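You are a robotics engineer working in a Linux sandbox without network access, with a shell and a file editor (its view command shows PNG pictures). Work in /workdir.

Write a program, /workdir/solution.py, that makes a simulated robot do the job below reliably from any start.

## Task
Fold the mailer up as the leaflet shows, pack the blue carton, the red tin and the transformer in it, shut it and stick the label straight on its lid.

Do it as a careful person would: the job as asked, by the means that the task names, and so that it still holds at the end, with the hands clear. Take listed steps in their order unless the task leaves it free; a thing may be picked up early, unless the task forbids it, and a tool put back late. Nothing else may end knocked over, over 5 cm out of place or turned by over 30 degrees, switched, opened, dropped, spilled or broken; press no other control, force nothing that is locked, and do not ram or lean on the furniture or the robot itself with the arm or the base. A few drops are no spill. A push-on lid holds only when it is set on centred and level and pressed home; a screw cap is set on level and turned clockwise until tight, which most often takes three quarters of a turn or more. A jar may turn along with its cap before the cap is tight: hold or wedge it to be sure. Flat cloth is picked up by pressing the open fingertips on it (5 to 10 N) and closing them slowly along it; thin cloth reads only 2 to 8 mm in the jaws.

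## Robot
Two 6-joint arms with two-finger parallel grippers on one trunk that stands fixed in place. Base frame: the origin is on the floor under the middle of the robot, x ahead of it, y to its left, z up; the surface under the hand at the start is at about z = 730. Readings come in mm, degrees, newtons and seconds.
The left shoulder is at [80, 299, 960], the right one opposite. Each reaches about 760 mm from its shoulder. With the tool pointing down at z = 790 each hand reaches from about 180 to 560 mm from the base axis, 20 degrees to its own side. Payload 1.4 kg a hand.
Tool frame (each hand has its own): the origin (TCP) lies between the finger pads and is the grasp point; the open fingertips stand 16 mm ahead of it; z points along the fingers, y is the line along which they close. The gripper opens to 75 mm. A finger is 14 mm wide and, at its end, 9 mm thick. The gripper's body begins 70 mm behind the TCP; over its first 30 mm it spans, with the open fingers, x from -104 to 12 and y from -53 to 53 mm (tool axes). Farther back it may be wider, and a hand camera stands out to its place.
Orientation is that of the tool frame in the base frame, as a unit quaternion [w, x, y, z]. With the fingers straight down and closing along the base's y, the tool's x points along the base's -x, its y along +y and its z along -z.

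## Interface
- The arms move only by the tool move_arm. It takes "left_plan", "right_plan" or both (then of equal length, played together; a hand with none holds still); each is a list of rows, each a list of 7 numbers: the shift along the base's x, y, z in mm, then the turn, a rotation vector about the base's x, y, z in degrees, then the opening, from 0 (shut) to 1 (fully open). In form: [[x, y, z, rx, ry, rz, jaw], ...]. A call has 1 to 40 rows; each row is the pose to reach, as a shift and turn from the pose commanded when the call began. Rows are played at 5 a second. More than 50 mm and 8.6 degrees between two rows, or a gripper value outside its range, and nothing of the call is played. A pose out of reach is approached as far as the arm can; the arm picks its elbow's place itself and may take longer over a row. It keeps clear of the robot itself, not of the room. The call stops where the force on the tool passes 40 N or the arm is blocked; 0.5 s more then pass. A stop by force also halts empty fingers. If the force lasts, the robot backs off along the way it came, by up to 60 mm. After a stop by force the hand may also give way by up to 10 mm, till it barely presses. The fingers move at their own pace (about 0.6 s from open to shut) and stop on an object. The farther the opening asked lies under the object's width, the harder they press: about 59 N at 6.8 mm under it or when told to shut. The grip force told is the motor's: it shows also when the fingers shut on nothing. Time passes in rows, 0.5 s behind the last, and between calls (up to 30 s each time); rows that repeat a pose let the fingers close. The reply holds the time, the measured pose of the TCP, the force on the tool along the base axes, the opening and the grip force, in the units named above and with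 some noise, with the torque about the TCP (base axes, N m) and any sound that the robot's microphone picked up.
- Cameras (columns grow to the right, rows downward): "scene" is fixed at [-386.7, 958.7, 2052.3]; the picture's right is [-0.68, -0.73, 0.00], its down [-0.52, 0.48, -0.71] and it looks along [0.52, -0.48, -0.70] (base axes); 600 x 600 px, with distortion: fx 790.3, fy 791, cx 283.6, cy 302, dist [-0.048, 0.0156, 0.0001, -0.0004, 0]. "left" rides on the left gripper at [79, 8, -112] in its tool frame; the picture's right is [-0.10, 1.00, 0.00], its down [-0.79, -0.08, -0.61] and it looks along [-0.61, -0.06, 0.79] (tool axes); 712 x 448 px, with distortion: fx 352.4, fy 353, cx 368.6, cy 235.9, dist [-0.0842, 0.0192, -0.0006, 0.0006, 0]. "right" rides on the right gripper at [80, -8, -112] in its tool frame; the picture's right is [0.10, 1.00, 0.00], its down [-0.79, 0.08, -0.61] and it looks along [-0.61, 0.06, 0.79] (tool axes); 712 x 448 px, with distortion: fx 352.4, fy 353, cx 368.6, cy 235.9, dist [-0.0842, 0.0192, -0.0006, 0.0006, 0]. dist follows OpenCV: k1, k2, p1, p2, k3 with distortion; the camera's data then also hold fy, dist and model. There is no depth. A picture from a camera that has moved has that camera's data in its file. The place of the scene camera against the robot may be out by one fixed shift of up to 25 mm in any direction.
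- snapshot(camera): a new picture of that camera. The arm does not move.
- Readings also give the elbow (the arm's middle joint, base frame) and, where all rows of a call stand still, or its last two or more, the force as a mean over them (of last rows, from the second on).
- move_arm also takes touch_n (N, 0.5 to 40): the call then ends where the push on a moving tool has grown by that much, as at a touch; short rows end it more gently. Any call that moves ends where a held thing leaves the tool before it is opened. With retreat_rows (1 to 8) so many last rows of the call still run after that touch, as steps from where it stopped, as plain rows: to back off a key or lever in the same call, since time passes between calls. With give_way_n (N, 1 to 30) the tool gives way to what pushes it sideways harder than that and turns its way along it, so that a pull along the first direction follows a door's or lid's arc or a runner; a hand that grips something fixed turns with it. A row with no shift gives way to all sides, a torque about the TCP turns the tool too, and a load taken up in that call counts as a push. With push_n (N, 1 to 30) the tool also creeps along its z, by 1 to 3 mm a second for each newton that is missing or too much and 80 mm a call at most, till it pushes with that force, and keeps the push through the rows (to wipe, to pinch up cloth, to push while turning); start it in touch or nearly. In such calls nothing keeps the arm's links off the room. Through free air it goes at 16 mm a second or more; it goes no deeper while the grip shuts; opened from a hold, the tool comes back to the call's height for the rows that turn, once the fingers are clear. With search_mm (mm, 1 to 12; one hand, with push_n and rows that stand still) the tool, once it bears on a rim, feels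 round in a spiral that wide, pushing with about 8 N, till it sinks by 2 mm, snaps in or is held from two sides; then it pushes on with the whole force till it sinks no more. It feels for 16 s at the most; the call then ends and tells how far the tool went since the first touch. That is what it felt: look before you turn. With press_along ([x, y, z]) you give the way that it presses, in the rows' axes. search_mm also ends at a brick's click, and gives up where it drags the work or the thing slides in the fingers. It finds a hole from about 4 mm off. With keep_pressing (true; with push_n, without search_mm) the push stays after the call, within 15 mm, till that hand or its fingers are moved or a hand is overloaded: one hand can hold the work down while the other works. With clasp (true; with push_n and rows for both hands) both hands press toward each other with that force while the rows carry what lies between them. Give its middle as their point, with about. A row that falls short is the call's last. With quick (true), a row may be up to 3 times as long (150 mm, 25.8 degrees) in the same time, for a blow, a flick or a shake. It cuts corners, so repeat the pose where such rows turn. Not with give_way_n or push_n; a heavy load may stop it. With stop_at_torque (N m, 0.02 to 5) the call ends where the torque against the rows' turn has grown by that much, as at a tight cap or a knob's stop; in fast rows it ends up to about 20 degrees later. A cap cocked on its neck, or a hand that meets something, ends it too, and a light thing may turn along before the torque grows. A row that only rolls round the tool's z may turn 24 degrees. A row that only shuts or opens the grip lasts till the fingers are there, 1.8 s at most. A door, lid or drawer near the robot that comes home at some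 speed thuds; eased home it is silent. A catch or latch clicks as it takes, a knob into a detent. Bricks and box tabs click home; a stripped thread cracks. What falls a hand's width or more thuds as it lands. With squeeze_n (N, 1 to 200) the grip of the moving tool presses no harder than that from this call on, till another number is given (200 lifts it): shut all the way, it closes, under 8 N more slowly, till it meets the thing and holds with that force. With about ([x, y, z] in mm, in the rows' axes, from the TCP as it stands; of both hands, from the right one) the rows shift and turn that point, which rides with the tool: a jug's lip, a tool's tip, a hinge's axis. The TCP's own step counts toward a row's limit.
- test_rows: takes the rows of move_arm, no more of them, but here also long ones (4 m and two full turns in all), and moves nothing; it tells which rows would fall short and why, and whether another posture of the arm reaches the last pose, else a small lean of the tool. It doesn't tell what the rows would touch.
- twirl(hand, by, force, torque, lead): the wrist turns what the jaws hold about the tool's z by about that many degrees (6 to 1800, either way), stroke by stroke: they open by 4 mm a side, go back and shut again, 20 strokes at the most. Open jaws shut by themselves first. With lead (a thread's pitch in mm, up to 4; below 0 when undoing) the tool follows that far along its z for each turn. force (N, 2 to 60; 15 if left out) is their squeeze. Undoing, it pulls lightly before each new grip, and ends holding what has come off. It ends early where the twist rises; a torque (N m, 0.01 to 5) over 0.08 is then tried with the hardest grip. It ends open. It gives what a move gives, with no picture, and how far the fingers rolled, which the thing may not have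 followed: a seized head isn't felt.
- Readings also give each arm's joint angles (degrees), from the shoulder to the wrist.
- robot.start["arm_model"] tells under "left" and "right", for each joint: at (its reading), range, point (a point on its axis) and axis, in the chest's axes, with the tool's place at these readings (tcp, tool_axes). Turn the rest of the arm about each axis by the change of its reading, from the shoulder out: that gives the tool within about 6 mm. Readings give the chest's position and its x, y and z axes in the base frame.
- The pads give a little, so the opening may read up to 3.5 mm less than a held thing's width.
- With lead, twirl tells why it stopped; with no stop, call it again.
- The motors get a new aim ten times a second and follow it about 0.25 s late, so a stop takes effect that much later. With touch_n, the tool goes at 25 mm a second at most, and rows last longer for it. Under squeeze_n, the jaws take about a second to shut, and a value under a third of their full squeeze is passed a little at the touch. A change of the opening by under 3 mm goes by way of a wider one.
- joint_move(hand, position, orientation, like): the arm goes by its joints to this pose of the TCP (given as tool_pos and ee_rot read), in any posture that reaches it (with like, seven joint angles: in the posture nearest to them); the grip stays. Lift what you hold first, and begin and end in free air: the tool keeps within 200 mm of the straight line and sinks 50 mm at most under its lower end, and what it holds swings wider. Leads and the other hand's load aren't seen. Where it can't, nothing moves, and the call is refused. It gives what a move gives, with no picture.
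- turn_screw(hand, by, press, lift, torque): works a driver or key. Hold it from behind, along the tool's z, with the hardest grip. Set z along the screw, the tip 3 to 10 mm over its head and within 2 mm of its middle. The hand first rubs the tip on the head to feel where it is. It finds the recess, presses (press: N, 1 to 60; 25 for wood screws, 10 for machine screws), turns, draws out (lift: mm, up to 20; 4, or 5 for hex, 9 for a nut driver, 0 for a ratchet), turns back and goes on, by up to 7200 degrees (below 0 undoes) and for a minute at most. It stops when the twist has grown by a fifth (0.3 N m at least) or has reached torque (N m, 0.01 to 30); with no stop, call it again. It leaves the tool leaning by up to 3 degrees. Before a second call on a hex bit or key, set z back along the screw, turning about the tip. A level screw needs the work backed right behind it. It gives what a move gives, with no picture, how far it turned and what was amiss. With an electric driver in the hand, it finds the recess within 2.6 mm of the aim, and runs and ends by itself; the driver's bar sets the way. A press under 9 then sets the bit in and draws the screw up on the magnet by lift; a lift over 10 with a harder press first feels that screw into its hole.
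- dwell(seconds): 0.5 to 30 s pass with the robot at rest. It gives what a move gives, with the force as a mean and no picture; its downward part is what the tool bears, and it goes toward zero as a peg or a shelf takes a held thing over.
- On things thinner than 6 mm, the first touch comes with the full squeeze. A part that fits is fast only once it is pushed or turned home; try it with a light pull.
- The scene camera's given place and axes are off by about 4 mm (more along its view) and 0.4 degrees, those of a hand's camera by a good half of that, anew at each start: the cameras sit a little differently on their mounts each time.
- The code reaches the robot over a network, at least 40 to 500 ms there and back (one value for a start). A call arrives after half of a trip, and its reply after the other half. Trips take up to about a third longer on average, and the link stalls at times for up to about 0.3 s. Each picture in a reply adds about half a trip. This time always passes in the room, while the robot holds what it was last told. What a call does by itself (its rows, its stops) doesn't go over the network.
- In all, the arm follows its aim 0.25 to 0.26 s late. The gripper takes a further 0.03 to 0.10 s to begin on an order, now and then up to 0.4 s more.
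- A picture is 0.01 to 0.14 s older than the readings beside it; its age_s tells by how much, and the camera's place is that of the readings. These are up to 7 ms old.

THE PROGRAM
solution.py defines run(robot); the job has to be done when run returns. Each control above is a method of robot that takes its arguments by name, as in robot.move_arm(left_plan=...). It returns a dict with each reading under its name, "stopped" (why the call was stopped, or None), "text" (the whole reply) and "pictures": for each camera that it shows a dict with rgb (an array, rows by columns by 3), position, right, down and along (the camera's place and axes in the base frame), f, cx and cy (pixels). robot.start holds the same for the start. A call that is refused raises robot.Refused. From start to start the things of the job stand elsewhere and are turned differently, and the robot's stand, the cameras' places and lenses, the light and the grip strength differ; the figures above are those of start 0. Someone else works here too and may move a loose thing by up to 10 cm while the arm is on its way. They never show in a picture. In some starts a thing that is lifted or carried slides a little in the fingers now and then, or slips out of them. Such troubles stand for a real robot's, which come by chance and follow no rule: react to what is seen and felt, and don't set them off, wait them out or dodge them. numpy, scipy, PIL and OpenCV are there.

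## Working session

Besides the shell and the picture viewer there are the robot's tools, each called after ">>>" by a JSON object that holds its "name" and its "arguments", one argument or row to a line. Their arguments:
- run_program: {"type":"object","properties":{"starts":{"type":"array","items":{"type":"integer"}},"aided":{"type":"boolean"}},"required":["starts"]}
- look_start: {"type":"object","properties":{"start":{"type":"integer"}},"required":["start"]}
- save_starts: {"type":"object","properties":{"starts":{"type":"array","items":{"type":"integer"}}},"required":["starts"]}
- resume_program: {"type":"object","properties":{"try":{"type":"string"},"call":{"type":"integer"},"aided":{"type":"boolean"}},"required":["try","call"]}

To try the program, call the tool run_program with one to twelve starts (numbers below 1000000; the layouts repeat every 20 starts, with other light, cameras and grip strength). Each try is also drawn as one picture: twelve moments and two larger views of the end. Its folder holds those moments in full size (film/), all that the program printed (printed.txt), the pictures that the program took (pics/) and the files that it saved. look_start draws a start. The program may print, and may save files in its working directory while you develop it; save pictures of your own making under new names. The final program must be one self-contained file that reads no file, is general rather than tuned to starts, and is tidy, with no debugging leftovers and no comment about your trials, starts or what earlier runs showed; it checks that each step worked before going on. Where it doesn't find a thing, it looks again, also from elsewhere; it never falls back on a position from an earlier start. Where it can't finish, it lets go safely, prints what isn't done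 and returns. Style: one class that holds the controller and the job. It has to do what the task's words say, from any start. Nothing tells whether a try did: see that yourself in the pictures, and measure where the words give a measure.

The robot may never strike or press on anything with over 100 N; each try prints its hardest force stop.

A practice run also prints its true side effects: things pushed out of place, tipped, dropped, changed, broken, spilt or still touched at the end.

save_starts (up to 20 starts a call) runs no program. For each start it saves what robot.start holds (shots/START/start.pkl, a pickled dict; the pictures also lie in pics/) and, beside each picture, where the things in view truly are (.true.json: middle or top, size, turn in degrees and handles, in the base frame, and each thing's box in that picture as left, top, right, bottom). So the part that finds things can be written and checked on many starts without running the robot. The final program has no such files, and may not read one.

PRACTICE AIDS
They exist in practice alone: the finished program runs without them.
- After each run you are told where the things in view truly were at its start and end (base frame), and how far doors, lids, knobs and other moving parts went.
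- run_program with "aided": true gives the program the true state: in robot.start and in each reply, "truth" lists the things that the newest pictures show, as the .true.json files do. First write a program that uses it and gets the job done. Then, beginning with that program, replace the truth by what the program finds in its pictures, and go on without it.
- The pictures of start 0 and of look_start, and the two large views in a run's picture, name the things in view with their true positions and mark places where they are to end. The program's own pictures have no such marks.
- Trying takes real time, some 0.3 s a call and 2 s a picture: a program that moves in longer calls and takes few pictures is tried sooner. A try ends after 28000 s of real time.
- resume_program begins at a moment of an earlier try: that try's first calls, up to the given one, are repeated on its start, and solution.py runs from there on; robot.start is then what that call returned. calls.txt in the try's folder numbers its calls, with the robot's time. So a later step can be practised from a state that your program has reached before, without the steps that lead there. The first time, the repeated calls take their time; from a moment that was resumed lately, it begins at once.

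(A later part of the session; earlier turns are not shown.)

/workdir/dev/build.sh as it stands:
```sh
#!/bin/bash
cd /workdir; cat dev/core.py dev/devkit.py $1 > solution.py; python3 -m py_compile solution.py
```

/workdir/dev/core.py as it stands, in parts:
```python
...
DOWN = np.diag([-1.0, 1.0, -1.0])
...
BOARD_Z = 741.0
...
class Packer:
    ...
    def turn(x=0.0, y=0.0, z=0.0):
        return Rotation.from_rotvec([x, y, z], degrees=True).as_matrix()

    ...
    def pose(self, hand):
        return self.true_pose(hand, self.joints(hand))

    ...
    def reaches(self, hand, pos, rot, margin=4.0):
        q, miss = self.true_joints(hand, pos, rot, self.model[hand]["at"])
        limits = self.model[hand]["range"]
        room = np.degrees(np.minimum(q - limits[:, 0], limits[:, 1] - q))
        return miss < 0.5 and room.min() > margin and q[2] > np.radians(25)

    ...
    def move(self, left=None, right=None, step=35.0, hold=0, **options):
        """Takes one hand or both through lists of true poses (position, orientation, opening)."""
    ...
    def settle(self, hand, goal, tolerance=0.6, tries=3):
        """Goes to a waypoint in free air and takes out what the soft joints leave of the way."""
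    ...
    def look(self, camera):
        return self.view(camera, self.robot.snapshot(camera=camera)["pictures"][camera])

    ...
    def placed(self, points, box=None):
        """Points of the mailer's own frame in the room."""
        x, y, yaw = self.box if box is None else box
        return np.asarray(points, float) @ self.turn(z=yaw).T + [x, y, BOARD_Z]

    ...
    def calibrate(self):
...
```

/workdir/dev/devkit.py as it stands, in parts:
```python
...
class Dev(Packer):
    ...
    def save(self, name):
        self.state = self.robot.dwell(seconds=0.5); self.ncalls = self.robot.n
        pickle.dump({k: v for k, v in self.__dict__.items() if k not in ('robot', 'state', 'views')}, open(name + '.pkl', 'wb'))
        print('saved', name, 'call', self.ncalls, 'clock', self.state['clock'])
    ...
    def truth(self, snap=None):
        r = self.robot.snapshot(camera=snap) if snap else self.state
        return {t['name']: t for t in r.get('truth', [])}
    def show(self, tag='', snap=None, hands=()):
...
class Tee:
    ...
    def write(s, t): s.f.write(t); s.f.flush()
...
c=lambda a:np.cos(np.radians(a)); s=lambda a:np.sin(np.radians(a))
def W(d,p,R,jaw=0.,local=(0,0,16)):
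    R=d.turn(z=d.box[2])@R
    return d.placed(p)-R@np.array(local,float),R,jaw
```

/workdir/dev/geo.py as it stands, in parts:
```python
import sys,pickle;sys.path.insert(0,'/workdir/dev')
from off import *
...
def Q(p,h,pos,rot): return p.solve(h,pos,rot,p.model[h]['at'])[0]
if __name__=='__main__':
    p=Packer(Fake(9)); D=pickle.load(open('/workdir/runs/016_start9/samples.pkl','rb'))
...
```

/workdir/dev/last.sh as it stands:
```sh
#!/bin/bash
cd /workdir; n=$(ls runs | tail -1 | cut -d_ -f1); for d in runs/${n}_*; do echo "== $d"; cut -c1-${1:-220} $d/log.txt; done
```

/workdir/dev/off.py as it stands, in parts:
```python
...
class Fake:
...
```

View /tmp/a.png

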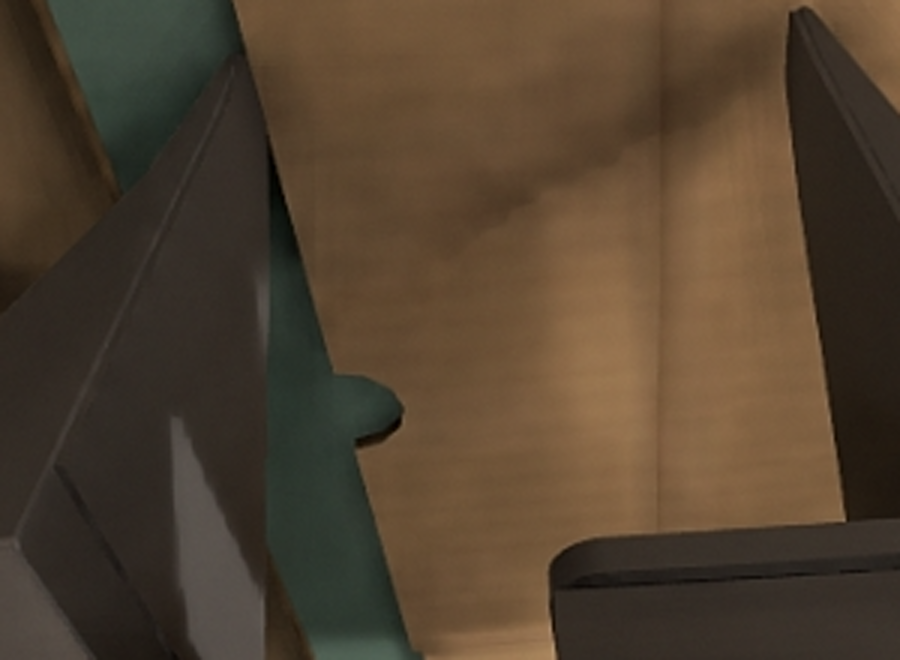

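```bash
cd /workdir; cat > dev/e8.py <<'E'
def main(robot):
    d = Dev(robot); print(d.calibrate(),d.box); d.save('cal')
    T=d.turn
    RR=T(x=30)@DOWN
    d.move(right=[W(d,[0,-45,60],RR)])
    d.settle('right',W(d,[0,-45,12],RR)); d.move(right=[W(d,[0,-45,-3],RR)],step=3,hold=1)
    d.show('hold','scene',['right'])
    def trial(name,pt,n,R,J,L,pre,dz=1.,step=4):
        pt=np.array([*pt,0.]); n=np.array([*n,0.]); Z=np.array([0,0,1.])
        P=lambda o,z: W(d,pt+o*n+z*Z,R,J,L)
        d.move(left=[P(6,50)]); d.settle('left',P(6,6)); d.look('left')
        d.move(left=[P(6,0)],step=3,hold=1); z0=d.pose('left'); z0=(z0[0]+z0[1]@L)[2]-BOARD_Z
        d.move(left=[P(-pre,dz)],step=3,hold=1); z1=d.pose('left'); z1=(z1[0]+z1[1]@L)-d.placed(pt)
        f=np.array(d.state['left_wrist_force'])
        d.move(left=[P(-pre-1,12)],step=step,hold=1); d.show('%s pre%g z0=%.1f push%s F%s'%(name,pre,z0,z1,f))
        d.move(left=[P(6,13),P(6,50)])
    Ry=T(y=-3)@T(z=-90)@DOWN; Rx=T(x=-3)@DOWN
    trial('ear shut',(-82,146),(0,1),Rx,0,(0,-7.5,16),8)
    trial('ear pad',(82,146),(0,1),T(x=-4)@DOWN,1,(0,37.5,16),8)
    trial('F shut',(-117.5,45),(-1,0),Ry,0,(0,7.5,16),8)
    trial('F shut',(-117.5,45),(-1,0),Ry,0,(0,7.5,16),14)
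    trial('side shut',(0,215.6),(0,1),Rx,0,(0,-7.5,16),8)
    trial('side pad',(0,215.6),(0,1),T(x=-4)@DOWN,1,(0,37.5,16),8)
    trial('side straight',(0,215.6),(0,1),T(x=-3)@T(z=90)@DOWN,0,(7,0,16),8) if d.reaches('left',*W(d,[0,215,0],T(z=90)@DOWN)[:2]) else None
    trial('F straight',(-117.5,45),(-1,0),T(y=-3)@DOWN,0,(-7,0,16),8)
    trial('wing shut',(188,131.8),(0,1),T(y=-25)@Rx,0,(0,-7.5,16),8,4)
E
dev/build.sh dev/e8.py
```

```text
(no output)
```

>>> {"name": "run_program", "arguments": {
  "starts": [3],
  "aided": true
}}

```text
start 3: the program ran to its end; ended at 167 s after 125 calls; force stops 0; side effects: spares box is still touched; picture: runs/019_start3/film.png
truly, at the start (base frame, mm): mailer middle [422.0, 54.0, 742.0], turned -89.0 degrees; blue carton middle [658.0, 344.0, 752.0], turned -112.0 degrees; mailer inside top [426.0, 54.0, 744.0], turned -89.0 degrees; red tin middle [689.0, 246.0, 751.0], turned 155.0 degrees; transformer middle [472.0, 356.0, 752.0], turned 133.0 degrees; label middle [595.0, -218.0, 816.0], turned -89.0 degrees; mailer left front ear middle [333.0, 169.0, 742.0], turned to -0.0 degrees (shut 90.0, open 0.0); mailer left inner wall middle [419.0, 241.0, 742.0], turned to -0.0 degrees (shut 90.0, open 0.0); mailer left wall top middle [419.0, 209.0, 742.0], turned to -0.0 degrees (shut 90.0, open 0.0); mailer left outer wall middle [420.0, 177.0, 742.0], turned to 0.0 degrees (shut 90.0, open 0.0); mailer front wall middle [334.0, 53.0, 742.0], turned to 0.0 degrees (shut 90.0, open 0.0); mailer left back ear middle [507.0, 172.0, 742.0], turned to 0.0 degrees (shut 90.0, open 0.0); mailer right inner wall middle [425.0, -132.0, 742.0], turned to -0.0 degrees (shut 90.0, open 0.0); mailer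 right wall top middle [425.0, -100.0, 742.0], turned to -0.0 degrees (shut 90.0, open 0.0); packing board middle [492.0, 56.0, 735.0], turned -89.0 degrees; mailer back wall middle [510.0, 56.0, 742.0], turned to -0.0 degrees (shut 90.0, open 0.0)
truly, at the end (base frame, mm): mailer middle [424.0, 57.0, 742.0], turned -90.0 degrees; blue carton middle [658.0, 344.0, 752.0], turned -112.0 degrees; mailer inside top [428.0, 57.0, 744.0], turned -90.0 degrees; red tin middle [689.0, 246.0, 751.0], turned 155.0 degrees; transformer middle [472.0, 356.0, 752.0], turned 133.0 degrees; label middle [595.0, -217.0, 816.0], turned -89.0 degrees; mailer left lid wing middle [600.0, 160.0, 743.0], turned to 1.3 degrees (shut 90.0, open 0.0); mailer right outer wall middle [423.0, -65.0, 742.0], turned to 0.0 degrees (shut 90.0, open 0.0); packing board middle [492.0, 56.0, 735.0], turned -89.0 degrees; mailer front wall middle [336.0, 57.0, 743.0], turned to 0.6 degrees (shut 90.0, open 0.0); mailer back wall middle [512.0, 57.0, 742.0], turned to 0.0 degrees (shut 90.0, open 0.0); mailer right wall top middle [423.0, -98.0, 743.0], turned to -0.0 degrees (shut 90.0, open 0.0); mailer right front ear middle [337.0, -59.0, 743.0], turned to -0.0 degrees (shut 90.0, open 0.0); mailer left back ear middle [511.0, 173.0, 743.0], turned to 1.1 degrees (shut 90.0, open 0.0); mailer right back ear middle [510.0, -59.0, 742.0], turned to 0.0 degrees (shut 90.0, open 0.0); mailer right inner wall middle [423.0, -130.0, 742.0], turned to -0.0 degrees (shut 90.0, open 0.0)
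truly, parts that move: mailer left front ear turns from 90 (shut) to 0 (open) degrees: -0 at the start, -0 to 9 on the way, -0 at the end; mailer left inner wall turns from 90 (shut) to 0 (open) degrees: -0 at the start, -0 to 1.5 on the way, 1.3 at the end; mailer left wall top turns from 90 (shut) to 0 (open) degrees: -0 at the start, -0 to 1.8 on the way, 1.2 at the end; mailer left outer wall turns from 90 (shut) to 0 (open) degrees: 0 at the start, 0 to 3.8 on the way, 0.3 at the end; mailer front wall turns from 90 (shut) to 0 (open) degrees: 0 at the start, 0 to 4.4 on the way, 0.6 at the end; mailer left back ear turns from 90 (shut) to 0 (open) degrees: 0 at the start, 0 to 1.2 on the way, 1.1 at the end; mailer right inner wall turns from 90 (shut) to 0 (open) degrees: -0 at the start, -0 to -0 on the way, -0 at the end; mailer right wall top turns from 90 (shut) to 0 (open) degrees: -0 at the start, -0 to -0 on the way, -0 at the end
```

```bash
cd /workdir; dev/last.sh 180 | sed 's/ t=[0-9.]* / /; s/, 742\]//'
```

```text
== runs/019_start3
[0.8 0.9 0.6 0.9 0.8 0.8 0.5 0.8 0.7 1.  1.4 0.9 1.2 1.1 0.6 1.1 0.5] [420.1  58.7   1.2]
saved cal call 38 clock 53.4
hold M[422, 54 y1 t0  r tip[ -1.7 -44.7   4.1] lag[ 1.7 -0.3 -7.1] F[ 3.2 -4.6  9.7] w0.1
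ear shut pre8 z0=1.3 push[-0.3 -2.9  1.9] F[-1.7  2.7  1.4] M[422, 55 y1 t0 eFL=9
ear pad pre8 z0=2.0 push[ 1.3 -2.9  2.9] F[-3.2  2.3  1.1] M[422, 55 y1 t0 eBL=1.2
F shut pre8 z0=1.4 push[1.8 1.8 1.4] F[-4.6  0.2  5.5] M[422, 55 y1 t0 F=0.8
F shut pre14 z0=1.5 push[2.7 1.5 1. ] F[-5.2  0.3  4.9] M[424, 56 y0 t0 F=4.4
side shut pre8 z0=1.9 push[ 0.5 -1.5  1.6] F[-2.7  2.6  2.6] M[424, 57 y0 t0 F=0.7 oL=2.5 tL=0.9 iL=0.7
side pad pre8 z0=2.0 push[-0.4 -1.6  2.4] F[-2.4  2.2  0.9] M[424, 57 y0 t0 F=0.7 oL=3.8 tL=1.8 iL=1.5
side straight pre8 z0=1.7 push[-0.2  2.7  1. ] F[0.  6.3 8.6] M[424, 57 y0 t0 oL=3.6 tL=1.6 iL=1.3
F straight pre8 z0=1.7 push[4.4 0.5 1.5] F[-2.1  2.   2.8] M[424, 57 y0 t0 F=0.7 tL=1.2
wing shut pre8 z0=4.1 push[ 0.3 -3.9  5. ] F[-1.4  1.2  2.9] M[424, 57 y0 t0 wL=1.8 eBL=1.1
```

```bash
cd /workdir
cat > dev/plan.py <<'E'
"""vectorised clearance planner. everything in the mailer frame (z above the board)."""
import numpy as np,cv2
from scipy.spatial.transform import Rotation as Ro
np.set_printoptions(precision=1,suppress=True,linewidth=170)
def T(x=0.,y=0.,z=0.): return Ro.from_rotvec([x,y,z],degrees=True).as_matrix()
DOWN=np.diag([-1.,1,-1]); c=lambda a:np.cos(np.radians(a)); s=lambda a:np.sin(np.radians(a))
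U=lambda v:v/np.linalg.norm(v,axis=-1,keepdims=True)
LAY=[(316,50),(316,175),(380,175),(380,110),(425,55)]
def ori(lean,toward,yaw):
    """top of the tool leans by `lean` toward compass direction `toward` (0=+x, 90=+y); yaw about own axis"""
    return T(-lean*s(toward),lean*c(toward),0)@T(z=yaw)@DOWN
def tool_spheres(jaw):
    S=[];L=[]
    for sg in(-1,1):
        y=sg*37.5*jaw
        for z,x0,th in((12.2,-7,7.5),(5,-13,8),(-3,-21,10),(-13,-31,13),(-25,-43,16),(-38,-55,19),(-52,-85,23)):
            r=th/2
            for x in np.linspace(x0+r,7-r,int((7-x0)/th)+1): S.append((x,y+sg*r,z,r)); L.append(('tip' if z>0 else 'fin')+'-+'[sg>0])
    for x in np.linspace(-91,-1,6):
        for y in np.linspace(-40,40,5): S.append((x,y,-80,15)); L.append('body')
    for z in(-110,-130,-151,-171): S.append((-44,0,z,33)); L.append('wrist')
    S+= [(88,0,-127,19),(60,0,-115,8),(35,0,-105,8),(10,0,-100,10)]; L+=['cam']*4
    return np.array(S),L
def arm(hand,M,pos,R,jaw):
    """pos (N,3) TCP in the mailer frame, R (N,3,3). returns spheres (N,K,4), labels, joint margin (N), joints"""
    base=np.array([60-M[0],(300 if hand=='left' else -300)-M[1],219.])
    W=pos+R@np.array([-44,0,-166.]); t=R[:,:,2]
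    r=W-base; r[:,2]=0; r=U(r); n=np.cross([0,0,1.],r); Z=np.array([0,0,1.])
    l=U(t-np.sum(t*n,1,keepdims=True)*n); u=np.cross(l,n)
    j6=90+np.degrees(np.arcsin(np.clip(np.sum(t*n,1),-1,1)))
    J5=W-74*l; Sh=base+20*r; d=J5-Sh; a=np.sum(d*r,1); b=d[:,2]; D=np.hypot(a,b)
    ce=(D**2-264**2-252.2**2)/(2*264*252.2); el=np.arccos(np.clip(ce,-1,1))
    j2=np.arctan2(a,b)-np.arctan2(252.2*np.sin(el),264+252.2*np.cos(el))
    E=Sh+264*(np.sin(j2)[:,None]*r+np.cos(j2)[:,None]*Z)
    j5=(np.degrees(np.arctan2(np.sum(l*r,1),l[:,2])-j2-el)+180)%360-180
    j7=np.degrees(np.arctan2(np.sum(np.cross(-R[:,:,0],u)*t,1),np.sum(-R[:,:,0]*u,1)))
    j4=np.degrees(el)+13.76
    marg=np.min([88-abs(j5),88-abs(j6-90),118-abs(j7),j4-35,175-j4],0)
    S,L=tool_spheres(jaw); out=[np.concatenate([pos[:,None]+np.einsum('nij,kj->nki',R,S[:,:3]),np.broadcast_to(S[None,:,3:],(len(pos),len(S),1))],2)]; L=list(L)
    def add(a,b,rad,k,name):
        w=np.linspace(0,1,k)[None,:,None]; P=a[:,None]*(1-w)+b[:,None]*w
        out.append(np.concatenate([P,np.full(P.shape[:2]+(1,),rad)],2)); L.extend([name]*k)
    add(W+45*u,W+80*u,31,3,'motor'); add(W+60*u,J5+10*u,28,3,'link4'); add(J5-12*n,J5+12*n,34,2,'j5'); add(J5,E,30,8,'fore')
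    return np.concatenate(out,1),np.array(L),marg,np.stack([np.degrees(j2),j4,j5,j6,j7],1)
def boxd(S,lo,hi):
    q=np.maximum(np.array(lo)-S[...,:3],S[...,:3]-np.array(hi))
    return np.linalg.norm(np.maximum(q,0),axis=-1)+np.minimum(q.max(-1),0)-S[...,3]
def rect(x0,x1,y0,y1): return [(x0,y0),(x1,y0),(x1,y1),(x0,y1)]
PAN={'floor':(None,None,None,rect(-59,59,-93,93)),'F':('floor',(-59,0),(0,1,0),rect(-117.5,-59,-90,90)),'B':('floor',(59,0),(0,-1,0),rect(59,117.5,-90,90)),
 'lid':('B',(117.5,0),(0,-1,0),rect(117.5,232,-82,82)),'flap':('lid',(232,0),(0,-1,0),[(232,-78),(270,-78),(284,-62),(284,62),(270,78),(232,78)])}
for k,g in(('L',1),('R',-1)):
    m=lambda P,sx=1:[(sx*x,g*y) for x,y in P]; ear=[(62,90),(115.5,90),(113.5,120),(99.5,146),(62,146)]
    PAN['eF'+k]=('F',(0,90*g),(g,0,0),m(ear,-1)); PAN['eB'+k]=('B',(0,90*g),(g,0,0),m(ear))
    PAN['w'+k]=('lid',(0,82*g),(g,0,0),m([(119,82),(226,82),(208,132),(168,132),(137,113),(122,94)]))
    PAN['o'+k]=('floor',(0,93*g),(g,0,0),m(rect(-60.5,60.5,93,151.5))); PAN['t'+k]=('o'+k,(0,151.5*g),(g,0,0),m(rect(-57,57,151.5,158.5))); PAN['i'+k]=('t'+k,(0,158.5*g),(g,0,0),m(rect(-55,55,158.5,216)))
def frames(A):
    F={}
    for k,(par,piv,ax,_) in PAN.items():
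        if par is None: F[k]=(np.eye(3),np.zeros(3)); continue
        R=T(*(np.array(ax)*A.get(k,0))); p=np.array([*piv,1.3]); R0,t0=F[par]; F[k]=(R0@R,R0@(p-R@p)+t0)
    return F
def on(k,A,p): R,t=frames(A)[k]; return R@np.array(p,float)+t
def paneld(S,k,fr):
    R,t=fr[k]; P=(S[...,:3]-t)@R; V=np.array(PAN[k][3],float); E=np.roll(V,-1,0)-V
    N=U(E[:,::-1]*[1,-1]); N*=np.sign(np.sum((V-V.mean(0))*N,1))[:,None]
    d=(P[...,:2]@N.T-np.sum(V*N,1)).max(-1); z=abs(P[...,2]-1.3)-1.3
    return np.hypot(np.maximum(d,0),np.maximum(z,0))+np.minimum(np.maximum(d,z),0)-S[...,3]
def clear(hand,pt,R,A,jaw=0.,local=(0,0,16),work=(),lay=LAY,other=None,goods=False):
    """dict of clearances (N,) for orientations R with tool point `local` at pt. work: panels the fingers may touch"""
    R=np.asarray(R).reshape(-1,3,3); pos=np.array(pt,float)-R@np.array(local,float); fr=frames(A); out={}
    def put(k,v): out[k]=np.minimum(out.get(k,999),v)
    for i,M in enumerate(lay):
        S,L,m,J=arm(hand,M,pos,R,jaw); put('joint',m*1.5)
        tip=np.char.startswith(L,'tip'); fin=np.char.startswith(L,'fin')
        sel=np.ones(len(L),bool) if i==0 else np.isin(L,['motor','link4','j5','fore'])
        put('shelf',boxd(S,[-500,-900,49],[165-M[0],900,134]).min(1)+5)
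        put('feeder',np.minimum(boxd(S[:,sel],[146,-335,0],[266,-215,75]),boxd(S[:,sel],[123,-310,73],[213,-240,77])).min(1))
        put('leaflet',((300-S[:,sel,0])*c(35)+(S[:,sel,2]+11)*s(35)-S[:,sel,3]).min(1))
        put('board',(S[...,2]-S[...,3])[:,~tip&~fin].min(1)); put('boardf',(S[...,2]-S[...,3])[:,fin].min(1)+8)
        if goods and i==0: put('goods',np.minimum(boxd(S,[-5,232,0],[320,400,23]),boxd(S,[95,160,0],[320,400,23])).min(1)+8)
        for k in PAN:
            d=paneld(S[:,sel],k,fr); Ls=L[sel]
            if i==0:
                bonus=np.where(tip,99 if k in work or abs(fr[k][0][2,2])>.999 else 6,np.where(fin,14 if k in work else 6,0)); d=d+bonus
            put(k,d.min(1))
        if other is not None:
            oh,op,oR,oj=other; B=arm(oh,M,np.array([op],float)-oR@[0,0,16.],oR[None],oj)[0][0]
            d2=(S[...,:3]**2).sum(-1)[...,None]+(B[:,:3]**2).sum(-1)-2*S[...,:3]@B[:,:3].T
            put('arm',(np.sqrt(np.maximum(d2,0))-S[...,3:]-B[:,3]).min((1,2))-10)
    return out
def worst(o,i=0,n=3): return ' '.join('%s %.0f'%(k,v) for v,k in sorted((v[i],k) for k,v in o.items())[:n])
def search(hand,path,leans=range(0,66,10),towards=range(0,360,20),yaws=range(-140,141,20),top=6,keep=None,**kw):
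    G=[(a,b,y) for a in leans for b in (towards if a else [0]) for y in yaws]
    if keep: G=[g for g in G if keep(ori(*g))]
    R=np.array([ori(*g) for g in G]); tot={}
    for st in path:
        k2=dict(kw); k2.update(st[2] if len(st)>2 else {})
        for k,v in clear(hand,st[0],R,st[1],**k2).items(): tot[k]=np.minimum(tot.get(k,999),v)
    sc=np.min(list(tot.values()),0)
    for i in np.argsort(-sc)[:top]: print('  ',G[i],worst(tot,i))
if __name__=='__main__':
    import sys; sys.path.insert(0,'/workdir/dev')
    from geo import Packer,Fake,Q
    p=Packer(Fake(9))
    for h,g in(('left',(40,100,-30)),('right',(30,250,60))):
        R=ori(*g); pos=np.array([10,20,30.])
        print(arm(h,(324,65),pos[None],R[None],0)[3],np.degrees(Q(p,h,pos+[324,65,741],R)))
E
python3 dev/plan.py
cat > /tmp/t.py <<'E'
import sys;sys.path.insert(0,'/workdir/dev')
from plan import *
for name,A in (('B118 lid15',dict(B=118,lid=15)),('B118',dict(B=118)),('B118 F90',dict(B=118,F=90)),('B105 lid15 F90',dict(B=105,lid=15,F=90))):
  for pt in ([-25,-55,6],):
    print('holder right',name,pt); search('right',[(pt,A)],work=['floor'],top=3)
for h,g in(('right',-1),('left',1)):
  for pt in ([0,50*g,6],[-15,20*g,6]):
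    print('holder',h,pt); search(h,[(pt,dict(B=90,F=90))],work=['floor'],top=3)
E
time python3 /tmp/t.py
```

```text
[[ 28.4 131.2   9.5  57.5   0.5]] [ 23.2  28.3 131.2  -4.2  57.5   0.5]
[[42.  99.7 23.3 98.9  5.7]] [52.  41.9 99.8  9.6 81.1 -5.7]
holder right B118 lid15 [-25, -55, 6]
   (60, 260, 140) wR -2 shelf -1 oR 7
   (60, 240, 100) iR -2 flap -1 board 0
   (50, 240, 120) shelf -3 wR 3 lid 9
holder right B118 [-25, -55, 6]
   (50, 240, 100) flap 15 shelf 16 boardf 18
   (40, 220, 100) shelf 7 flap 8 boardf 20
   (50, 260, 140) wR 5 shelf 7 boardf 17
holder right B118 F90 [-25, -55, 6]
   (50, 180, 0) F -1 shelf 0 lid 7
   (40, 200, 80) F -2 shelf 3 flap 14
   (50, 200, 0) F -3 eFR -1 shelf -1
holder right B105 lid15 F90 [-25, -55, 6]
   (50, 180, 0) F -1 shelf 0 board 12
   (40, 200, 80) F -2 shelf 3 eFR 16
   (50, 160, 0) F -3 shelf -1 flap 10
holder right [0, -50, 6]
   (20, 220, 80) F 13 eFR 13 flap 14
   (20, 200, 80) F 11 eFR 20 lid 23
   (20, 240, 120) F 11 eFR 13 boardf 25
holder right [-15, -20, 6]
   (20, 240, 100) F 13 eFR 23 boardf 25
   (20, 240, 80) flap 13 F 17 lid 22
   (20, 220, 80) F 11 boardf 25 joint 28
holder left [0, 50, 6]
   (20, 140, -100) F 10 flap 10 eFL 11
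   (20, 180, -80) F 10 flap 12 lid 22
   (20, 160, -100) F 9 eFL 10 flap 23
holder left [-15, 20, 6]
   (20, 140, -80) F 11 flap 13 boardf 25
   (20, 160, -60) F 10 flap 12 lid 14
   (30, 120, -80) flap 10 F 11 eFL 19
real	0m6.074s
user	0m5.473s
sys	0m0.796s
```

```bash
cd /workdir; sed -i 's/-j2-el)+180)%360-180/-j2-el)-13.76+180)%360-180/' dev/plan.py
cat > /tmp/t.py <<'E'
import sys;sys.path.insert(0,'/workdir/dev')
from plan import *
for h,g,k in(('left',1,'L'),('right',-1,'R')):
  for jaw in (1.,0.):
    loc=(0,g*37.5*jaw+g*3.7*jaw,12)
    for a in (0,30,60,90,118):
        A={'B':a,'eB'+k:25}
        pt=on('B',A,[100,g*(105 if a==0 else 80),-7]) if a else [95,g*104,6]
        print(h,'jaw',jaw,'B',a); search(h,[(pt,A)],work=['B','eB'+k],top=2,jaw=jaw,local=loc,leans=range(0,91,10),goods=True)
E
time python3 /tmp/t.py | paste - - -
```

```text
left jaw 1.0 B 0	   (10, 280, -100) eBL 20 boardf 21 oL 22	   (10, 300, -100) eBL 20 boardf 21 B 25
left jaw 1.0 B 30	   (50, 180, 0) B 13 lid 13 wL 14	   (50, 180, 60) B 13 eBL 13 lid 16
left jaw 1.0 B 60	   (80, 100, -20) joint 12 eBL 12 B 15	   (40, 220, -120) floor 9 wL 10 lid 10
left jaw 1.0 B 90	   (60, 120, 80) wL 7 eBL 7 B 9	   (80, 100, 20) goods 7 joint 12 wL 13
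left jaw 1.0 B 118	   (20, 60, 80) lid 17 wL 17 B 24	   (50, 80, 0) lid 16 wL 18 B 20
left jaw 0.0 B 0	   (20, 240, -40) eBL 20 boardf 20 joint 21	   (20, 240, 0) eBL 20 boardf 21 lid 23
left jaw 0.0 B 30	   (30, 180, -100) lid 14 B 14 wL 15	   (30, 180, -120) lid 14 B 14 wL 15
left jaw 0.0 B 60	   (60, 200, 80) lid 12 B 13 wL 13	   (50, 180, -100) lid 12 wL 12 B 13
left jaw 0.0 B 90	   (50, 80, 20) goods 10 lid 12 wL 12	   (50, 80, 0) wL 7 lid 11 B 16
left jaw 0.0 B 118	   (40, 60, 100) lid 16 wL 17 eBL 19	   (40, 80, 20) lid 15 wL 16 eBL 19
right jaw 1.0 B 0	   (30, 180, -40) eBR 17 boardf 21 joint 28	   (10, 140, 140) tR 16 iR 17 oR 17
right jaw 1.0 B 30	   (50, 180, 0) B 13 lid 13 wR 14	   (50, 180, -60) B 13 eBR 13 lid 16
right jaw 1.0 B 60	   (80, 260, 20) eBR 12 B 15 lid 16	   (70, 200, -20) eBR 10 wR 12 B 13
right jaw 1.0 B 90	   (70, 280, 0) lid 15 wR 17 eBR 17	   (60, 280, 0) wR 11 lid 13 eBR 17
right jaw 1.0 B 118	   (70, 280, 20) lid 18 eBR 19 B 20	   (70, 280, 0) lid 18 wR 19 eBR 19
right jaw 0.0 B 0	   (30, 180, 40) eBR 16 boardf 20 joint 25	   (10, 200, 140) eBR 16 joint 18 boardf 22
right jaw 0.0 B 30	   (30, 180, 140) B 14 lid 15 wR 15	   (30, 180, 120) lid 14 B 14 wR 15
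right jaw 0.0 B 60	   (60, 180, 100) floor 13 lid 14 B 14	   (60, 200, 100) B 13 lid 14 eBR 14
right jaw 0.0 B 90	   (50, 280, -40) feeder 11 wR 13 lid 13	   (50, 280, -20) feeder 10 lid 12 wR 12
right jaw 0.0 B 118	   (50, 280, -20) lid 16 feeder 17 wR 18	   (70, 280, 40) lid 15 feeder 16 wR 17
real	0m22.898s
user	0m20.584s
sys	0m2.499s
```

```bash
cd /workdir; cat >> dev/devkit.py <<'E'
Z=np.array([0,0,1.])
def ori(lean,toward,yaw): return Packer.turn(-lean*s(toward),lean*c(toward),0)@Packer.turn(z=yaw)@DOWN
def LOC(d,h,L=(0,0,16)):
    p,R=d.pose(h); return (p+R@np.array(L,float)-d.placed([0,0,0]))@d.turn(z=d.box[2])
def mv(d,h,path,**k): return d.move(**{h:path},**k)
def hold(d,h,xy,R,depth=3):
    mv(d,h,[W(d,[*xy,70],R)]); d.settle(h,W(d,[*xy,12],R)); mv(d,h,[W(d,[*xy,-depth],R)],step=3,hold=1)
def board(d,h,xy,R,J,L):
    d.settle(h,W(d,[*xy,6],R,J,L)); mv(d,h,[W(d,[*xy,-2.5],R,J,L)],step=2,hold=1)
    return LOC(d,h,L)[2]
E
cat > dev/e9.py <<'E'
def main(robot):
    d = Dev(robot,'/workdir/runs/019_start3/cal.pkl'); T=d.turn
    hold(d,'right',(15,-45),T(x=30)@DOWN,4)
    R=T(y=-2)@T(z=-90)@DOWN; J=1; L=(0,-37.5,16); h='left'; y=50
    P=lambda x,z,J=1: W(d,[x,y,z],R,J,(0,-37.5*J,16))
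    R=T(y=-4)@T(z=-90)@DOWN
    mv(d,h,[P(-121,60)]); d.look(h)
    z0=board(d,h,(-121,y),R,J,L); d.show('z0=%.1f'%z0,hands=[h])
    for k in range(4):
        mv(d,h,[P(-121,z0-1.2)]); mv(d,h,[P(-105,z0-1.2)],step=3,hold=1); d.show('push %s'%LOC(d,h,L))
        mv(d,h,[P(-105,z0+3),P(-104,z0+8),P(-103,z0+14)]); d.show('lift %s'%LOC(d,h,L))
        if d.truth()['mailer front wall']['now']>8: break
        mv(d,h,[P(-121,14),P(-121,4)]); 
    else: return
    edge=lambda a,pre=10: P(-59-58.5*c(a)+pre,58.5*s(a)-2)
    for a1 in (30,45,60):
        mv(d,h,[edge(a) for a in np.arange(a1-10,a1+1,5)]); d.show('at %d %s'%(a1,LOC(d,h,L)),hands=[h])
    def arc(a,r=42): return P(-59-r*c(a)-1.3*s(a),1.3+r*s(a)-1.3*c(a),.5)
    mv(d,h,[P(-72,46),arc(80)],step=4);d.show('slide')
    a0=80
    for a1 in (90,105,120,135,150):
        mv(d,h,[arc(a) for a in np.arange(a0,a1+1,5)]); d.show('at %d'%a1)
        a0=max(65,a1-55)
        mv(d,h,[arc(a) for a in np.arange(a1,a0-1,-5)]+([P(-105,42,.5)] if a0==65 else [])); d.show('back')
    d.state=d.robot.dwell(seconds=30); d.show('wait','scene')
E
dev/build.sh dev/e9.py
```

```text
(no output)
```

>>> {"name": "resume_program", "arguments": {
  "try": "019_start3",
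  "call": 38,
  "aided": true
}}

```text
start 3: the program ran to its end; ended at 91 s after 27 calls; force stops 0; side effects: spares box is still touched; picture: runs/020_start3/film.png
truly, at the start (base frame, mm): mailer middle [422.0, 54.0, 742.0], turned -89.0 degrees; blue carton middle [658.0, 344.0, 752.0], turned -112.0 degrees; mailer inside top [426.0, 54.0, 744.0], turned -89.0 degrees; red tin middle [689.0, 246.0, 751.0], turned 155.0 degrees; transformer middle [472.0, 356.0, 752.0], turned 133.0 degrees; label middle [595.0, -218.0, 816.0], turned -89.0 degrees; mailer left front ear middle [333.0, 169.0, 742.0], turned to -0.0 degrees (shut 90.0, open 0.0); mailer left inner wall middle [419.0, 241.0, 742.0], turned to -0.0 degrees (shut 90.0, open 0.0); mailer left wall top middle [419.0, 209.0, 742.0], turned to -0.0 degrees (shut 90.0, open 0.0); mailer left outer wall middle [420.0, 177.0, 742.0], turned to 0.0 degrees (shut 90.0, open 0.0); mailer front wall middle [334.0, 53.0, 742.0], turned to 0.0 degrees (shut 90.0, open 0.0); mailer left back ear middle [507.0, 172.0, 742.0], turned to 0.0 degrees (shut 90.0, open 0.0); mailer right inner wall middle [425.0, -132.0, 742.0], turned to -0.0 degrees (shut 90.0, open 0.0); mailer right wall top middle [425.0, -100.0, 742.0], turned to -0.0 degrees (shut 90.0, open 0.0); packing board middle [492.0, 56.0, 735.0], turned -89.0 degrees; mailer back wall middle [510.0, 56.0, 742.0], turned to -0.0 degrees (shut 90.0, open 0.0)
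truly, at the end (base frame, mm): mailer middle [424.0, 56.0, 742.0], turned -90.0 degrees; blue carton middle [658.0, 344.0, 752.0], turned -112.0 degrees; mailer inside top [428.0, 56.0, 744.0], turned -90.0 degrees; red tin middle [689.0, 246.0, 751.0], turned 155.0 degrees; transformer middle [472.0, 356.0, 752.0], turned 133.0 degrees; label middle [595.0, -218.0, 816.0], turned -89.0 degrees; mailer front wall middle [336.0, 57.0, 743.0], turned to 1.1 degrees (shut 90.0, open 0.0); mailer left front ear middle [338.0, 173.0, 743.0], turned to 0.0 degrees (shut 90.0, open 0.0); mailer right outer wall middle [423.0, -66.0, 742.0], turned to 0.0 degrees (shut 90.0, open 0.0); packing board middle [492.0, 56.0, 735.0], turned -89.0 degrees; mailer back wall middle [512.0, 56.0, 742.0], turned to 0.0 degrees (shut 90.0, open 0.0); mailer right back ear middle [510.0, -60.0, 742.0], turned to 0.0 degrees (shut 90.0, open 0.0); mailer right wall top middle [423.0, -99.0, 742.0], turned to -0.0 degrees (shut 90.0, open 0.0); mailer left outer wall middle [425.0, 179.0, 743.0], turned to 0.0 degrees (shut 90.0, open 0.0); mailer right front ear middle [337.0, -59.0, 743.0], turned to 0.0 degrees (shut 90.0, open 0.0); mailer right inner wall middle [423.0, -130.0, 742.0], turned to -0.0 degrees (shut 90.0, open 0.0)
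truly, parts that move: mailer left front ear turns from 90 (shut) to 0 (open) degrees: -0 at the start, -0 to -0 on the way, 0 at the end; mailer left inner wall turns from 90 (shut) to 0 (open) degrees: -0 at the start, -0 to -0 on the way, -0 at the end; mailer left wall top turns from 90 (shut) to 0 (open) degrees: -0 at the start, -0 to -0 on the way, -0 at the end; mailer left outer wall turns from 90 (shut) to 0 (open) degrees: 0 at the start, 0 to 0 on the way, 0 at the end; mailer front wall turns from 90 (shut) to 0 (open) degrees: 0 at the start, 0 to 1.2 on the way, 1.1 at the end; mailer left back ear turns from 90 (shut) to 0 (open) degrees: 0 at the start, 0 to 0 on the way, 0 at the end; mailer right inner wall turns from 90 (shut) to 0 (open) degrees: -0 at the start, -0 to -0 on the way, -0 at the end; mailer right wall top turns from 90 (shut) to 0 (open) degrees: -0 at the start, -0 to -0 on the way, -0 at the end
```

```bash
cd /workdir; dev/last.sh 180 | sed 's/ t=[0-9.]* / /; s/, 742\]//'
```

```text
== runs/020_start3
z0=1.0 M[422, 55 y1 t0  l tip[-83.9  49.6   3.6] lag[ 0.3  0.4 -3.4] F[ 2.7 -2.9 11.8] w74.9
push [-114.8   51.1    1.7] M[422, 55 y1 t0 
lift [-104.3   48.1   15.1] M[422, 55 y1 t0 F=1.2
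push [-114.2   52.1    1.4] M[423, 55 y1 t0 F=1
lift [-105.8   49.7   13.9] M[423, 56 y0 t0 F=1
push [-113.7   51.7    1.3] M[423, 56 y0 t0 F=0.9
lift [-105.1   49.5   13. ] M[424, 56 y0 t0 F=1.1
push [-112.8   51.2    1.3] M[424, 56 y0 t0 F=1.1
lift [-105.3   49.3   14. ] M[424, 56 y0 t0 F=1.1
```

```bash
cd /workdir
sed -i 's/J=1; L=(0,-37.5,16)/J=0; L=(0,7.5,16)/; s/P=lambda x,z,J=1: W(d,\[x,y,z\],R,J,(0,-37.5\*J,16))/P=lambda x,z,J=1: W(d,[x,y,z],R,0,L)/; s/R=T(y=-4)@T(z=-90)@DOWN/R=T(y=-2)@T(z=-90)@DOWN/' dev/e9.py; dev/build.sh dev/e9.py
```

```text
(no output)
```

>>> {"name": "resume_program", "arguments": {
  "try": "019_start3",
  "call": 38,
  "aided": true
}}

```text
start 3: the program ran to its end; ended at 91 s after 28 calls; force stops 0; side effects: spares box is still touched; picture: runs/021_start3/film.png
truly, at the start (base frame, mm): mailer middle [422.0, 54.0, 742.0], turned -89.0 degrees; blue carton middle [658.0, 344.0, 752.0], turned -112.0 degrees; mailer inside top [426.0, 54.0, 744.0], turned -89.0 degrees; red tin middle [689.0, 246.0, 751.0], turned 155.0 degrees; transformer middle [472.0, 356.0, 752.0], turned 133.0 degrees; label middle [595.0, -218.0, 816.0], turned -89.0 degrees; mailer left front ear middle [333.0, 169.0, 742.0], turned to -0.0 degrees (shut 90.0, open 0.0); mailer left inner wall middle [419.0, 241.0, 742.0], turned to -0.0 degrees (shut 90.0, open 0.0); mailer left wall top middle [419.0, 209.0, 742.0], turned to -0.0 degrees (shut 90.0, open 0.0); mailer left outer wall middle [420.0, 177.0, 742.0], turned to 0.0 degrees (shut 90.0, open 0.0); mailer front wall middle [334.0, 53.0, 742.0], turned to 0.0 degrees (shut 90.0, open 0.0); mailer left back ear middle [507.0, 172.0, 742.0], turned to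 0.0 degrees (shut 90.0, open 0.0); mailer right inner wall middle [425.0, -132.0, 742.0], turned to -0.0 degrees (shut 90.0, open 0.0); mailer right wall top middle [425.0, -100.0, 742.0], turned to -0.0 degrees (shut 90.0, open 0.0); packing board middle [492.0, 56.0, 735.0], turned -89.0 degrees; mailer back wall middle [510.0, 56.0, 742.0], turned to -0.0 degrees (shut 90.0, open 0.0)
truly, at the end (base frame, mm): mailer middle [425.0, 57.0, 742.0], turned -91.0 degrees; blue carton middle [658.0, 344.0, 752.0], turned -112.0 degrees; mailer inside top [429.0, 57.0, 744.0], turned -91.0 degrees; red tin middle [689.0, 246.0, 751.0], turned 155.0 degrees; transformer middle [472.0, 356.0, 752.0], turned 133.0 degrees; label middle [595.0, -218.0, 816.0], turned -89.0 degrees; mailer front wall middle [337.0, 58.0, 743.0], turned to 0.8 degrees (shut 90.0, open 0.0); mailer right outer wall middle [423.0, -66.0, 742.0], turned to 0.0 degrees (shut 90.0, open 0.0); packing board middle [492.0, 56.0, 735.0], turned -89.0 degrees; mailer left front ear middle [340.0, 174.0, 743.0], turned to -0.0 degrees (shut 90.0, open 0.0); mailer back wall middle [513.0, 56.0, 742.0], turned to 0.0 degrees (shut 90.0, open 0.0); mailer right back ear middle [510.0, -60.0, 742.0], turned to 0.0 degrees (shut 90.0, open 0.0); mailer right wall top middle [423.0, -98.0, 743.0], turned to -0.0 degrees (shut 90.0, open 0.0); mailer right front ear middle [337.0, -58.0, 743.0], turned to 0.0 degrees (shut 90.0, open 0.0); mailer right inner wall middle [422.0, -130.0, 743.0], turned to -0.0 degrees (shut 90.0, open 0.0); mailer left outer wall middle [426.0, 179.0, 743.0], turned to 0.0 degrees (shut 90.0, open 0.0)
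truly, parts that move: mailer left front ear turns from 90 (shut) to 0 (open) degrees: -0 at the start, -0 to -0 on the way, -0 at the end; mailer left inner wall turns from 90 (shut) to 0 (open) degrees: -0 at the start, -0 to -0 on the way, -0 at the end; mailer left wall top turns from 90 (shut) to 0 (open) degrees: -0 at the start, -0 to -0 on the way, -0 at the end; mailer left outer wall turns from 90 (shut) to 0 (open) degrees: 0 at the start, 0 to 0 on the way, 0 at the end; mailer front wall turns from 90 (shut) to 0 (open) degrees: 0 at the start, 0 to 0.8 on the way, 0.8 at the end; mailer left back ear turns from 90 (shut) to 0 (open) degrees: 0 at the start, 0 to 0 on the way, 0 at the end; mailer right inner wall turns from 90 (shut) to 0 (open) degrees: -0 at the start, -0 to -0 on the way, -0 at the end; mailer right wall top turns from 90 (shut) to 0 (open) degrees: -0 at the start, -0 to -0 on the way, -0 at the end
```

```bash
cd /workdir; dev/last.sh 180 | sed 's/ t=[0-9.]* / /; s/, 742\]//'
```

```text
== runs/021_start3
z0=0.6 M[422, 55 y1 t0  l tip[-129.3   50.2    0.4] lag[ 0.8 -0.1 -3.2] F[-0.6 -1.7 11.2] w0.0
push [-115.1   51.6    0.8] M[422, 55 y1 t0 
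lift [-106.2   52.4   13.8] M[423, 56 y0 t0 F=0.7
push [-118.6   52.     0.5] M[423, 56 y0 t0 F=0.7
lift [-106.7   51.6   12.9] M[424, 56 y0 t0 F=0.6
push [-118.3   51.2    0.6] M[424, 56 y0 t0 F=0.6
lift [-106.2   51.5   13.7] M[424, 56 y0 t0 F=0.8
push [-116.4   52.     0.5] M[424, 56 y0 t0 F=0.8
lift [-106.9   51.9   12.7] M[425, 57 y-1 t0 F=0.8
```

```bash
cd /workdir; cat > dev/e9.py <<'E'
def main(robot):
    d = Dev(robot,'/workdir/runs/019_start3/cal.pkl'); T=d.turn
    hold(d,'right',(15,-45),T(x=30)@DOWN,4)
    R=T(x=-2)@DOWN; L=(0,-7.5,16); h='left'; x=-86
    P=lambda y,z: W(d,[x,y,z],R,0,L)
    mv(d,h,[P(150,60)]); d.look(h)
    z0=board(d,h,(x,150),R,0,L); d.show('z0=%.1f'%z0,hands=[h])
    mv(d,h,[P(150,z0-.5),P(137,z0-.5)],step=3,hold=1); d.show('push %s'%LOC(d,h,L),hands=[h])
    edge=lambda a,pre=9: P(90+56*c(a)-pre,z0+56*s(a)-min(4,a/8))
    for a1 in (15,30,45,60):
        mv(d,h,[edge(a) for a in np.arange(a1-12,a1+1,3)]); d.show('at %d %s'%(a1,LOC(d,h,L)))
    def arc(a,r=42): return P(90+r*c(a)+1.3*s(a),1.3+r*s(a)-1.3*c(a))
    mv(d,h,[P(104,44),arc(80)],step=4);d.show('slide')
    a0=80
    for a1 in (90,120,150,170):
        mv(d,h,[arc(a) for a in np.arange(a0,a1+1,5)]); d.show('at %d'%a1)
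        a0=max(65,a1-70)
        mv(d,h,[arc(a) for a in np.arange(a1,a0-1,-5)]+([P(140,42)] if a0==65 else [])); d.show('back')
    d.state=d.robot.dwell(seconds=30); d.show('wait')
E
dev/build.sh dev/e9.py
```

```text
(no output)
```

>>> {"name": "resume_program", "arguments": {
  "try": "019_start3",
  "call": 38,
  "aided": true
}}

```text
start 3: the program ran to its end; ended at 137 s after 28 calls; force stops 0; side effects: spares box is still touched; picture: runs/022_start3/film.png
truly, at the start (base frame, mm): mailer middle [422.0, 54.0, 742.0], turned -89.0 degrees; blue carton middle [658.0, 344.0, 752.0], turned -112.0 degrees; mailer inside top [426.0, 54.0, 744.0], turned -89.0 degrees; red tin middle [689.0, 246.0, 751.0], turned 155.0 degrees; transformer middle [472.0, 356.0, 752.0], turned 133.0 degrees; label middle [595.0, -218.0, 816.0], turned -89.0 degrees; mailer left front ear middle [333.0, 169.0, 742.0], turned to -0.0 degrees (shut 90.0, open 0.0); mailer left inner wall middle [419.0, 241.0, 742.0], turned to -0.0 degrees (shut 90.0, open 0.0); mailer left wall top middle [419.0, 209.0, 742.0], turned to -0.0 degrees (shut 90.0, open 0.0); mailer left outer wall middle [420.0, 177.0, 742.0], turned to 0.0 degrees (shut 90.0, open 0.0); mailer front wall middle [334.0, 53.0, 742.0], turned to 0.0 degrees (shut 90.0, open 0.0); mailer left back ear middle [507.0, 172.0, 742.0], turned to 0.0 degrees (shut 90.0, open 0.0); mailer right inner wall middle [425.0, -132.0, 742.0], turned to -0.0 degrees (shut 90.0, open 0.0); mailer right wall top middle [425.0, -100.0, 742.0], turned to -0.0 degrees (shut 90.0, open 0.0); packing board middle [492.0, 56.0, 735.0], turned -89.0 degrees; mailer back wall middle [510.0, 56.0, 742.0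], turned to -0.0 degrees (shut 90.0, open 0.0)
truly, at the end (base frame, mm): mailer middle [422.0, 56.0, 742.0], turned -89.0 degrees; blue carton middle [658.0, 344.0, 752.0], turned -112.0 degrees; mailer inside top [426.0, 56.0, 744.0], turned -89.0 degrees; red tin middle [689.0, 246.0, 751.0], turned 155.0 degrees; transformer middle [472.0, 356.0, 752.0], turned 133.0 degrees; label middle [595.0, -217.0, 816.0], turned -89.0 degrees; mailer left front ear middle [333.0, 164.0, 759.0], turned to 38.8 degrees (shut 90.0, open 0.0); mailer right outer wall middle [424.0, -67.0, 742.0], turned to 0.0 degrees (shut 90.0, open 0.0); packing board middle [492.0, 56.0, 735.0], turned -89.0 degrees; mailer back wall middle [510.0, 57.0, 742.0], turned to 0.0 degrees (shut 90.0, open 0.0); mailer right back ear middle [511.0, -59.0, 742.0], turned to 0.0 degrees (shut 90.0, open 0.0); mailer right wall top middle [425.0, -99.0, 742.0], turned to -0.0 degrees (shut 90.0, open 0.0); mailer front wall middle [334.0, 54.0, 742.0], turned to 0.0 degrees (shut 90.0, open 0.0); mailer left outer wall middle [419.0, 178.0, 742.0], turned to 0.0 degrees (shut 90.0, open 0.0); mailer left wall top middle [419.0, 210.0, 742.0], turned to -0.0 degrees (shut 90.0, open 0.0); mailer right front ear middle [337.0, -62.0, 742.0], turned to 0.0 degrees (shut 90.0, open 0.0)
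truly, parts that move: mailer left front ear turns from 90 (shut) to 0 (open) degrees: -0 at the start, -0 to 80.8 on the way, 38.8 at the end; mailer left inner wall turns from 90 (shut) to 0 (open) degrees: -0 at the start, -0 to -0 on the way, -0 at the end; mailer left wall top turns from 90 (shut) to 0 (open) degrees: -0 at the start, -0 to -0 on the way, -0 at the end; mailer left outer wall turns from 90 (shut) to 0 (open) degrees: 0 at the start, 0 to 0 on the way, 0 at the end; mailer front wall turns from 90 (shut) to 0 (open) degrees: 0 at the start, 0 to 0 on the way, 0 at the end; mailer left back ear turns from 90 (shut) to 0 (open) degrees: 0 at the start, 0 to 0 on the way, 0 at the end; mailer right inner wall turns from 90 (shut) to 0 (open) degrees: -0 at the start, -0 to -0 on the way, -0 at the end; mailer right wall top turns from 90 (shut) to 0 (open) degrees: -0 at the start, -0 to -0 on the way, -0 at the end
```

```bash
cd /workdir; dev/last.sh 180 | sed 's/ t=[0-9.]* / /; s/, 742\]//'
```

```text
== runs/022_start3
z0=0.9 M[422, 55 y1 t0  l tip[-85.9 158.3   0.7] lag[-0.1 -0.8 -3.4] F[0.3 0.2 9.2] w0.0
push [-86.5 143.    1.3] M[422, 55 y1 t0  l tip[-86.4 150.5   1.2] lag[ 0.5 -6.  -1. ] F[0.  3.4 2.9] w0.0
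at 15 [-86.2 142.   11.5] M[422, 55 y1 t0 eFL=10.3
at 30 [-86.5 138.5  22.9] M[422, 55 y1 t0 eFL=22.7
at 45 [-86.5 131.4  35. ] M[422, 55 y1 t0 eFL=37.8
at 60 [-86.4 121.1  44.7] M[422, 55 y1 t0 eFL=52.6
slide M[422, 55 y1 t0 eFL=54.4
at 90 M[422, 55 y1 t0 eFL=80.8
back M[422, 55 y1 t0 eFL=39.7
at 120 M[422, 55 y1 t0 eFL=39.7
back M[422, 55 y1 t0 eFL=38.8
at 150 M[422, 55 y1 t0 eFL=38.8
back M[422, 55 y1 t0 eFL=38.8
at 170 M[422, 55 y1 t0 eFL=38.8
back M[422, 55 y1 t0 eFL=38.8
wait M[422, 56 y1 t0 eFL=38.8
```

```bash
cd /workdir; python3 - <<'E'
t=open('dev/e9.py').read()
i=t.index("    def arc(")
t=t[:i]+'''    def arc(a,r=42): return W(d,[x,90+r*c(a)+1.3*s(a),1.3+r*s(a)-1.3*c(a)],T(x=-np.clip(100-a,2,55))@DOWN,0,L)
    mv(d,h,[P(104,44),arc(80)],step=4);d.show('slide')
    a0=80
    for a1,w in ((95,0),(95,0),(95,10),(120,0),(120,10),(150,0),(150,10),(172,0),(172,10)):
        mv(d,h,[arc(a) for a in np.arange(a0,a1+1,4)]); d.show('at %d'%a1)
        if w: d.state=d.robot.dwell(seconds=w); d.show('held')
        a0=max(27,a1-100)
        mv(d,h,[arc(a) for a in np.arange(a1,a0-1,-7)]); d.show('back')
    d.state=d.robot.dwell(seconds=30); d.show('wait')
'''
open('dev/e9.py','w').write(t)
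E
dev/build.sh dev/e9.py
```

```text
(no output)
```

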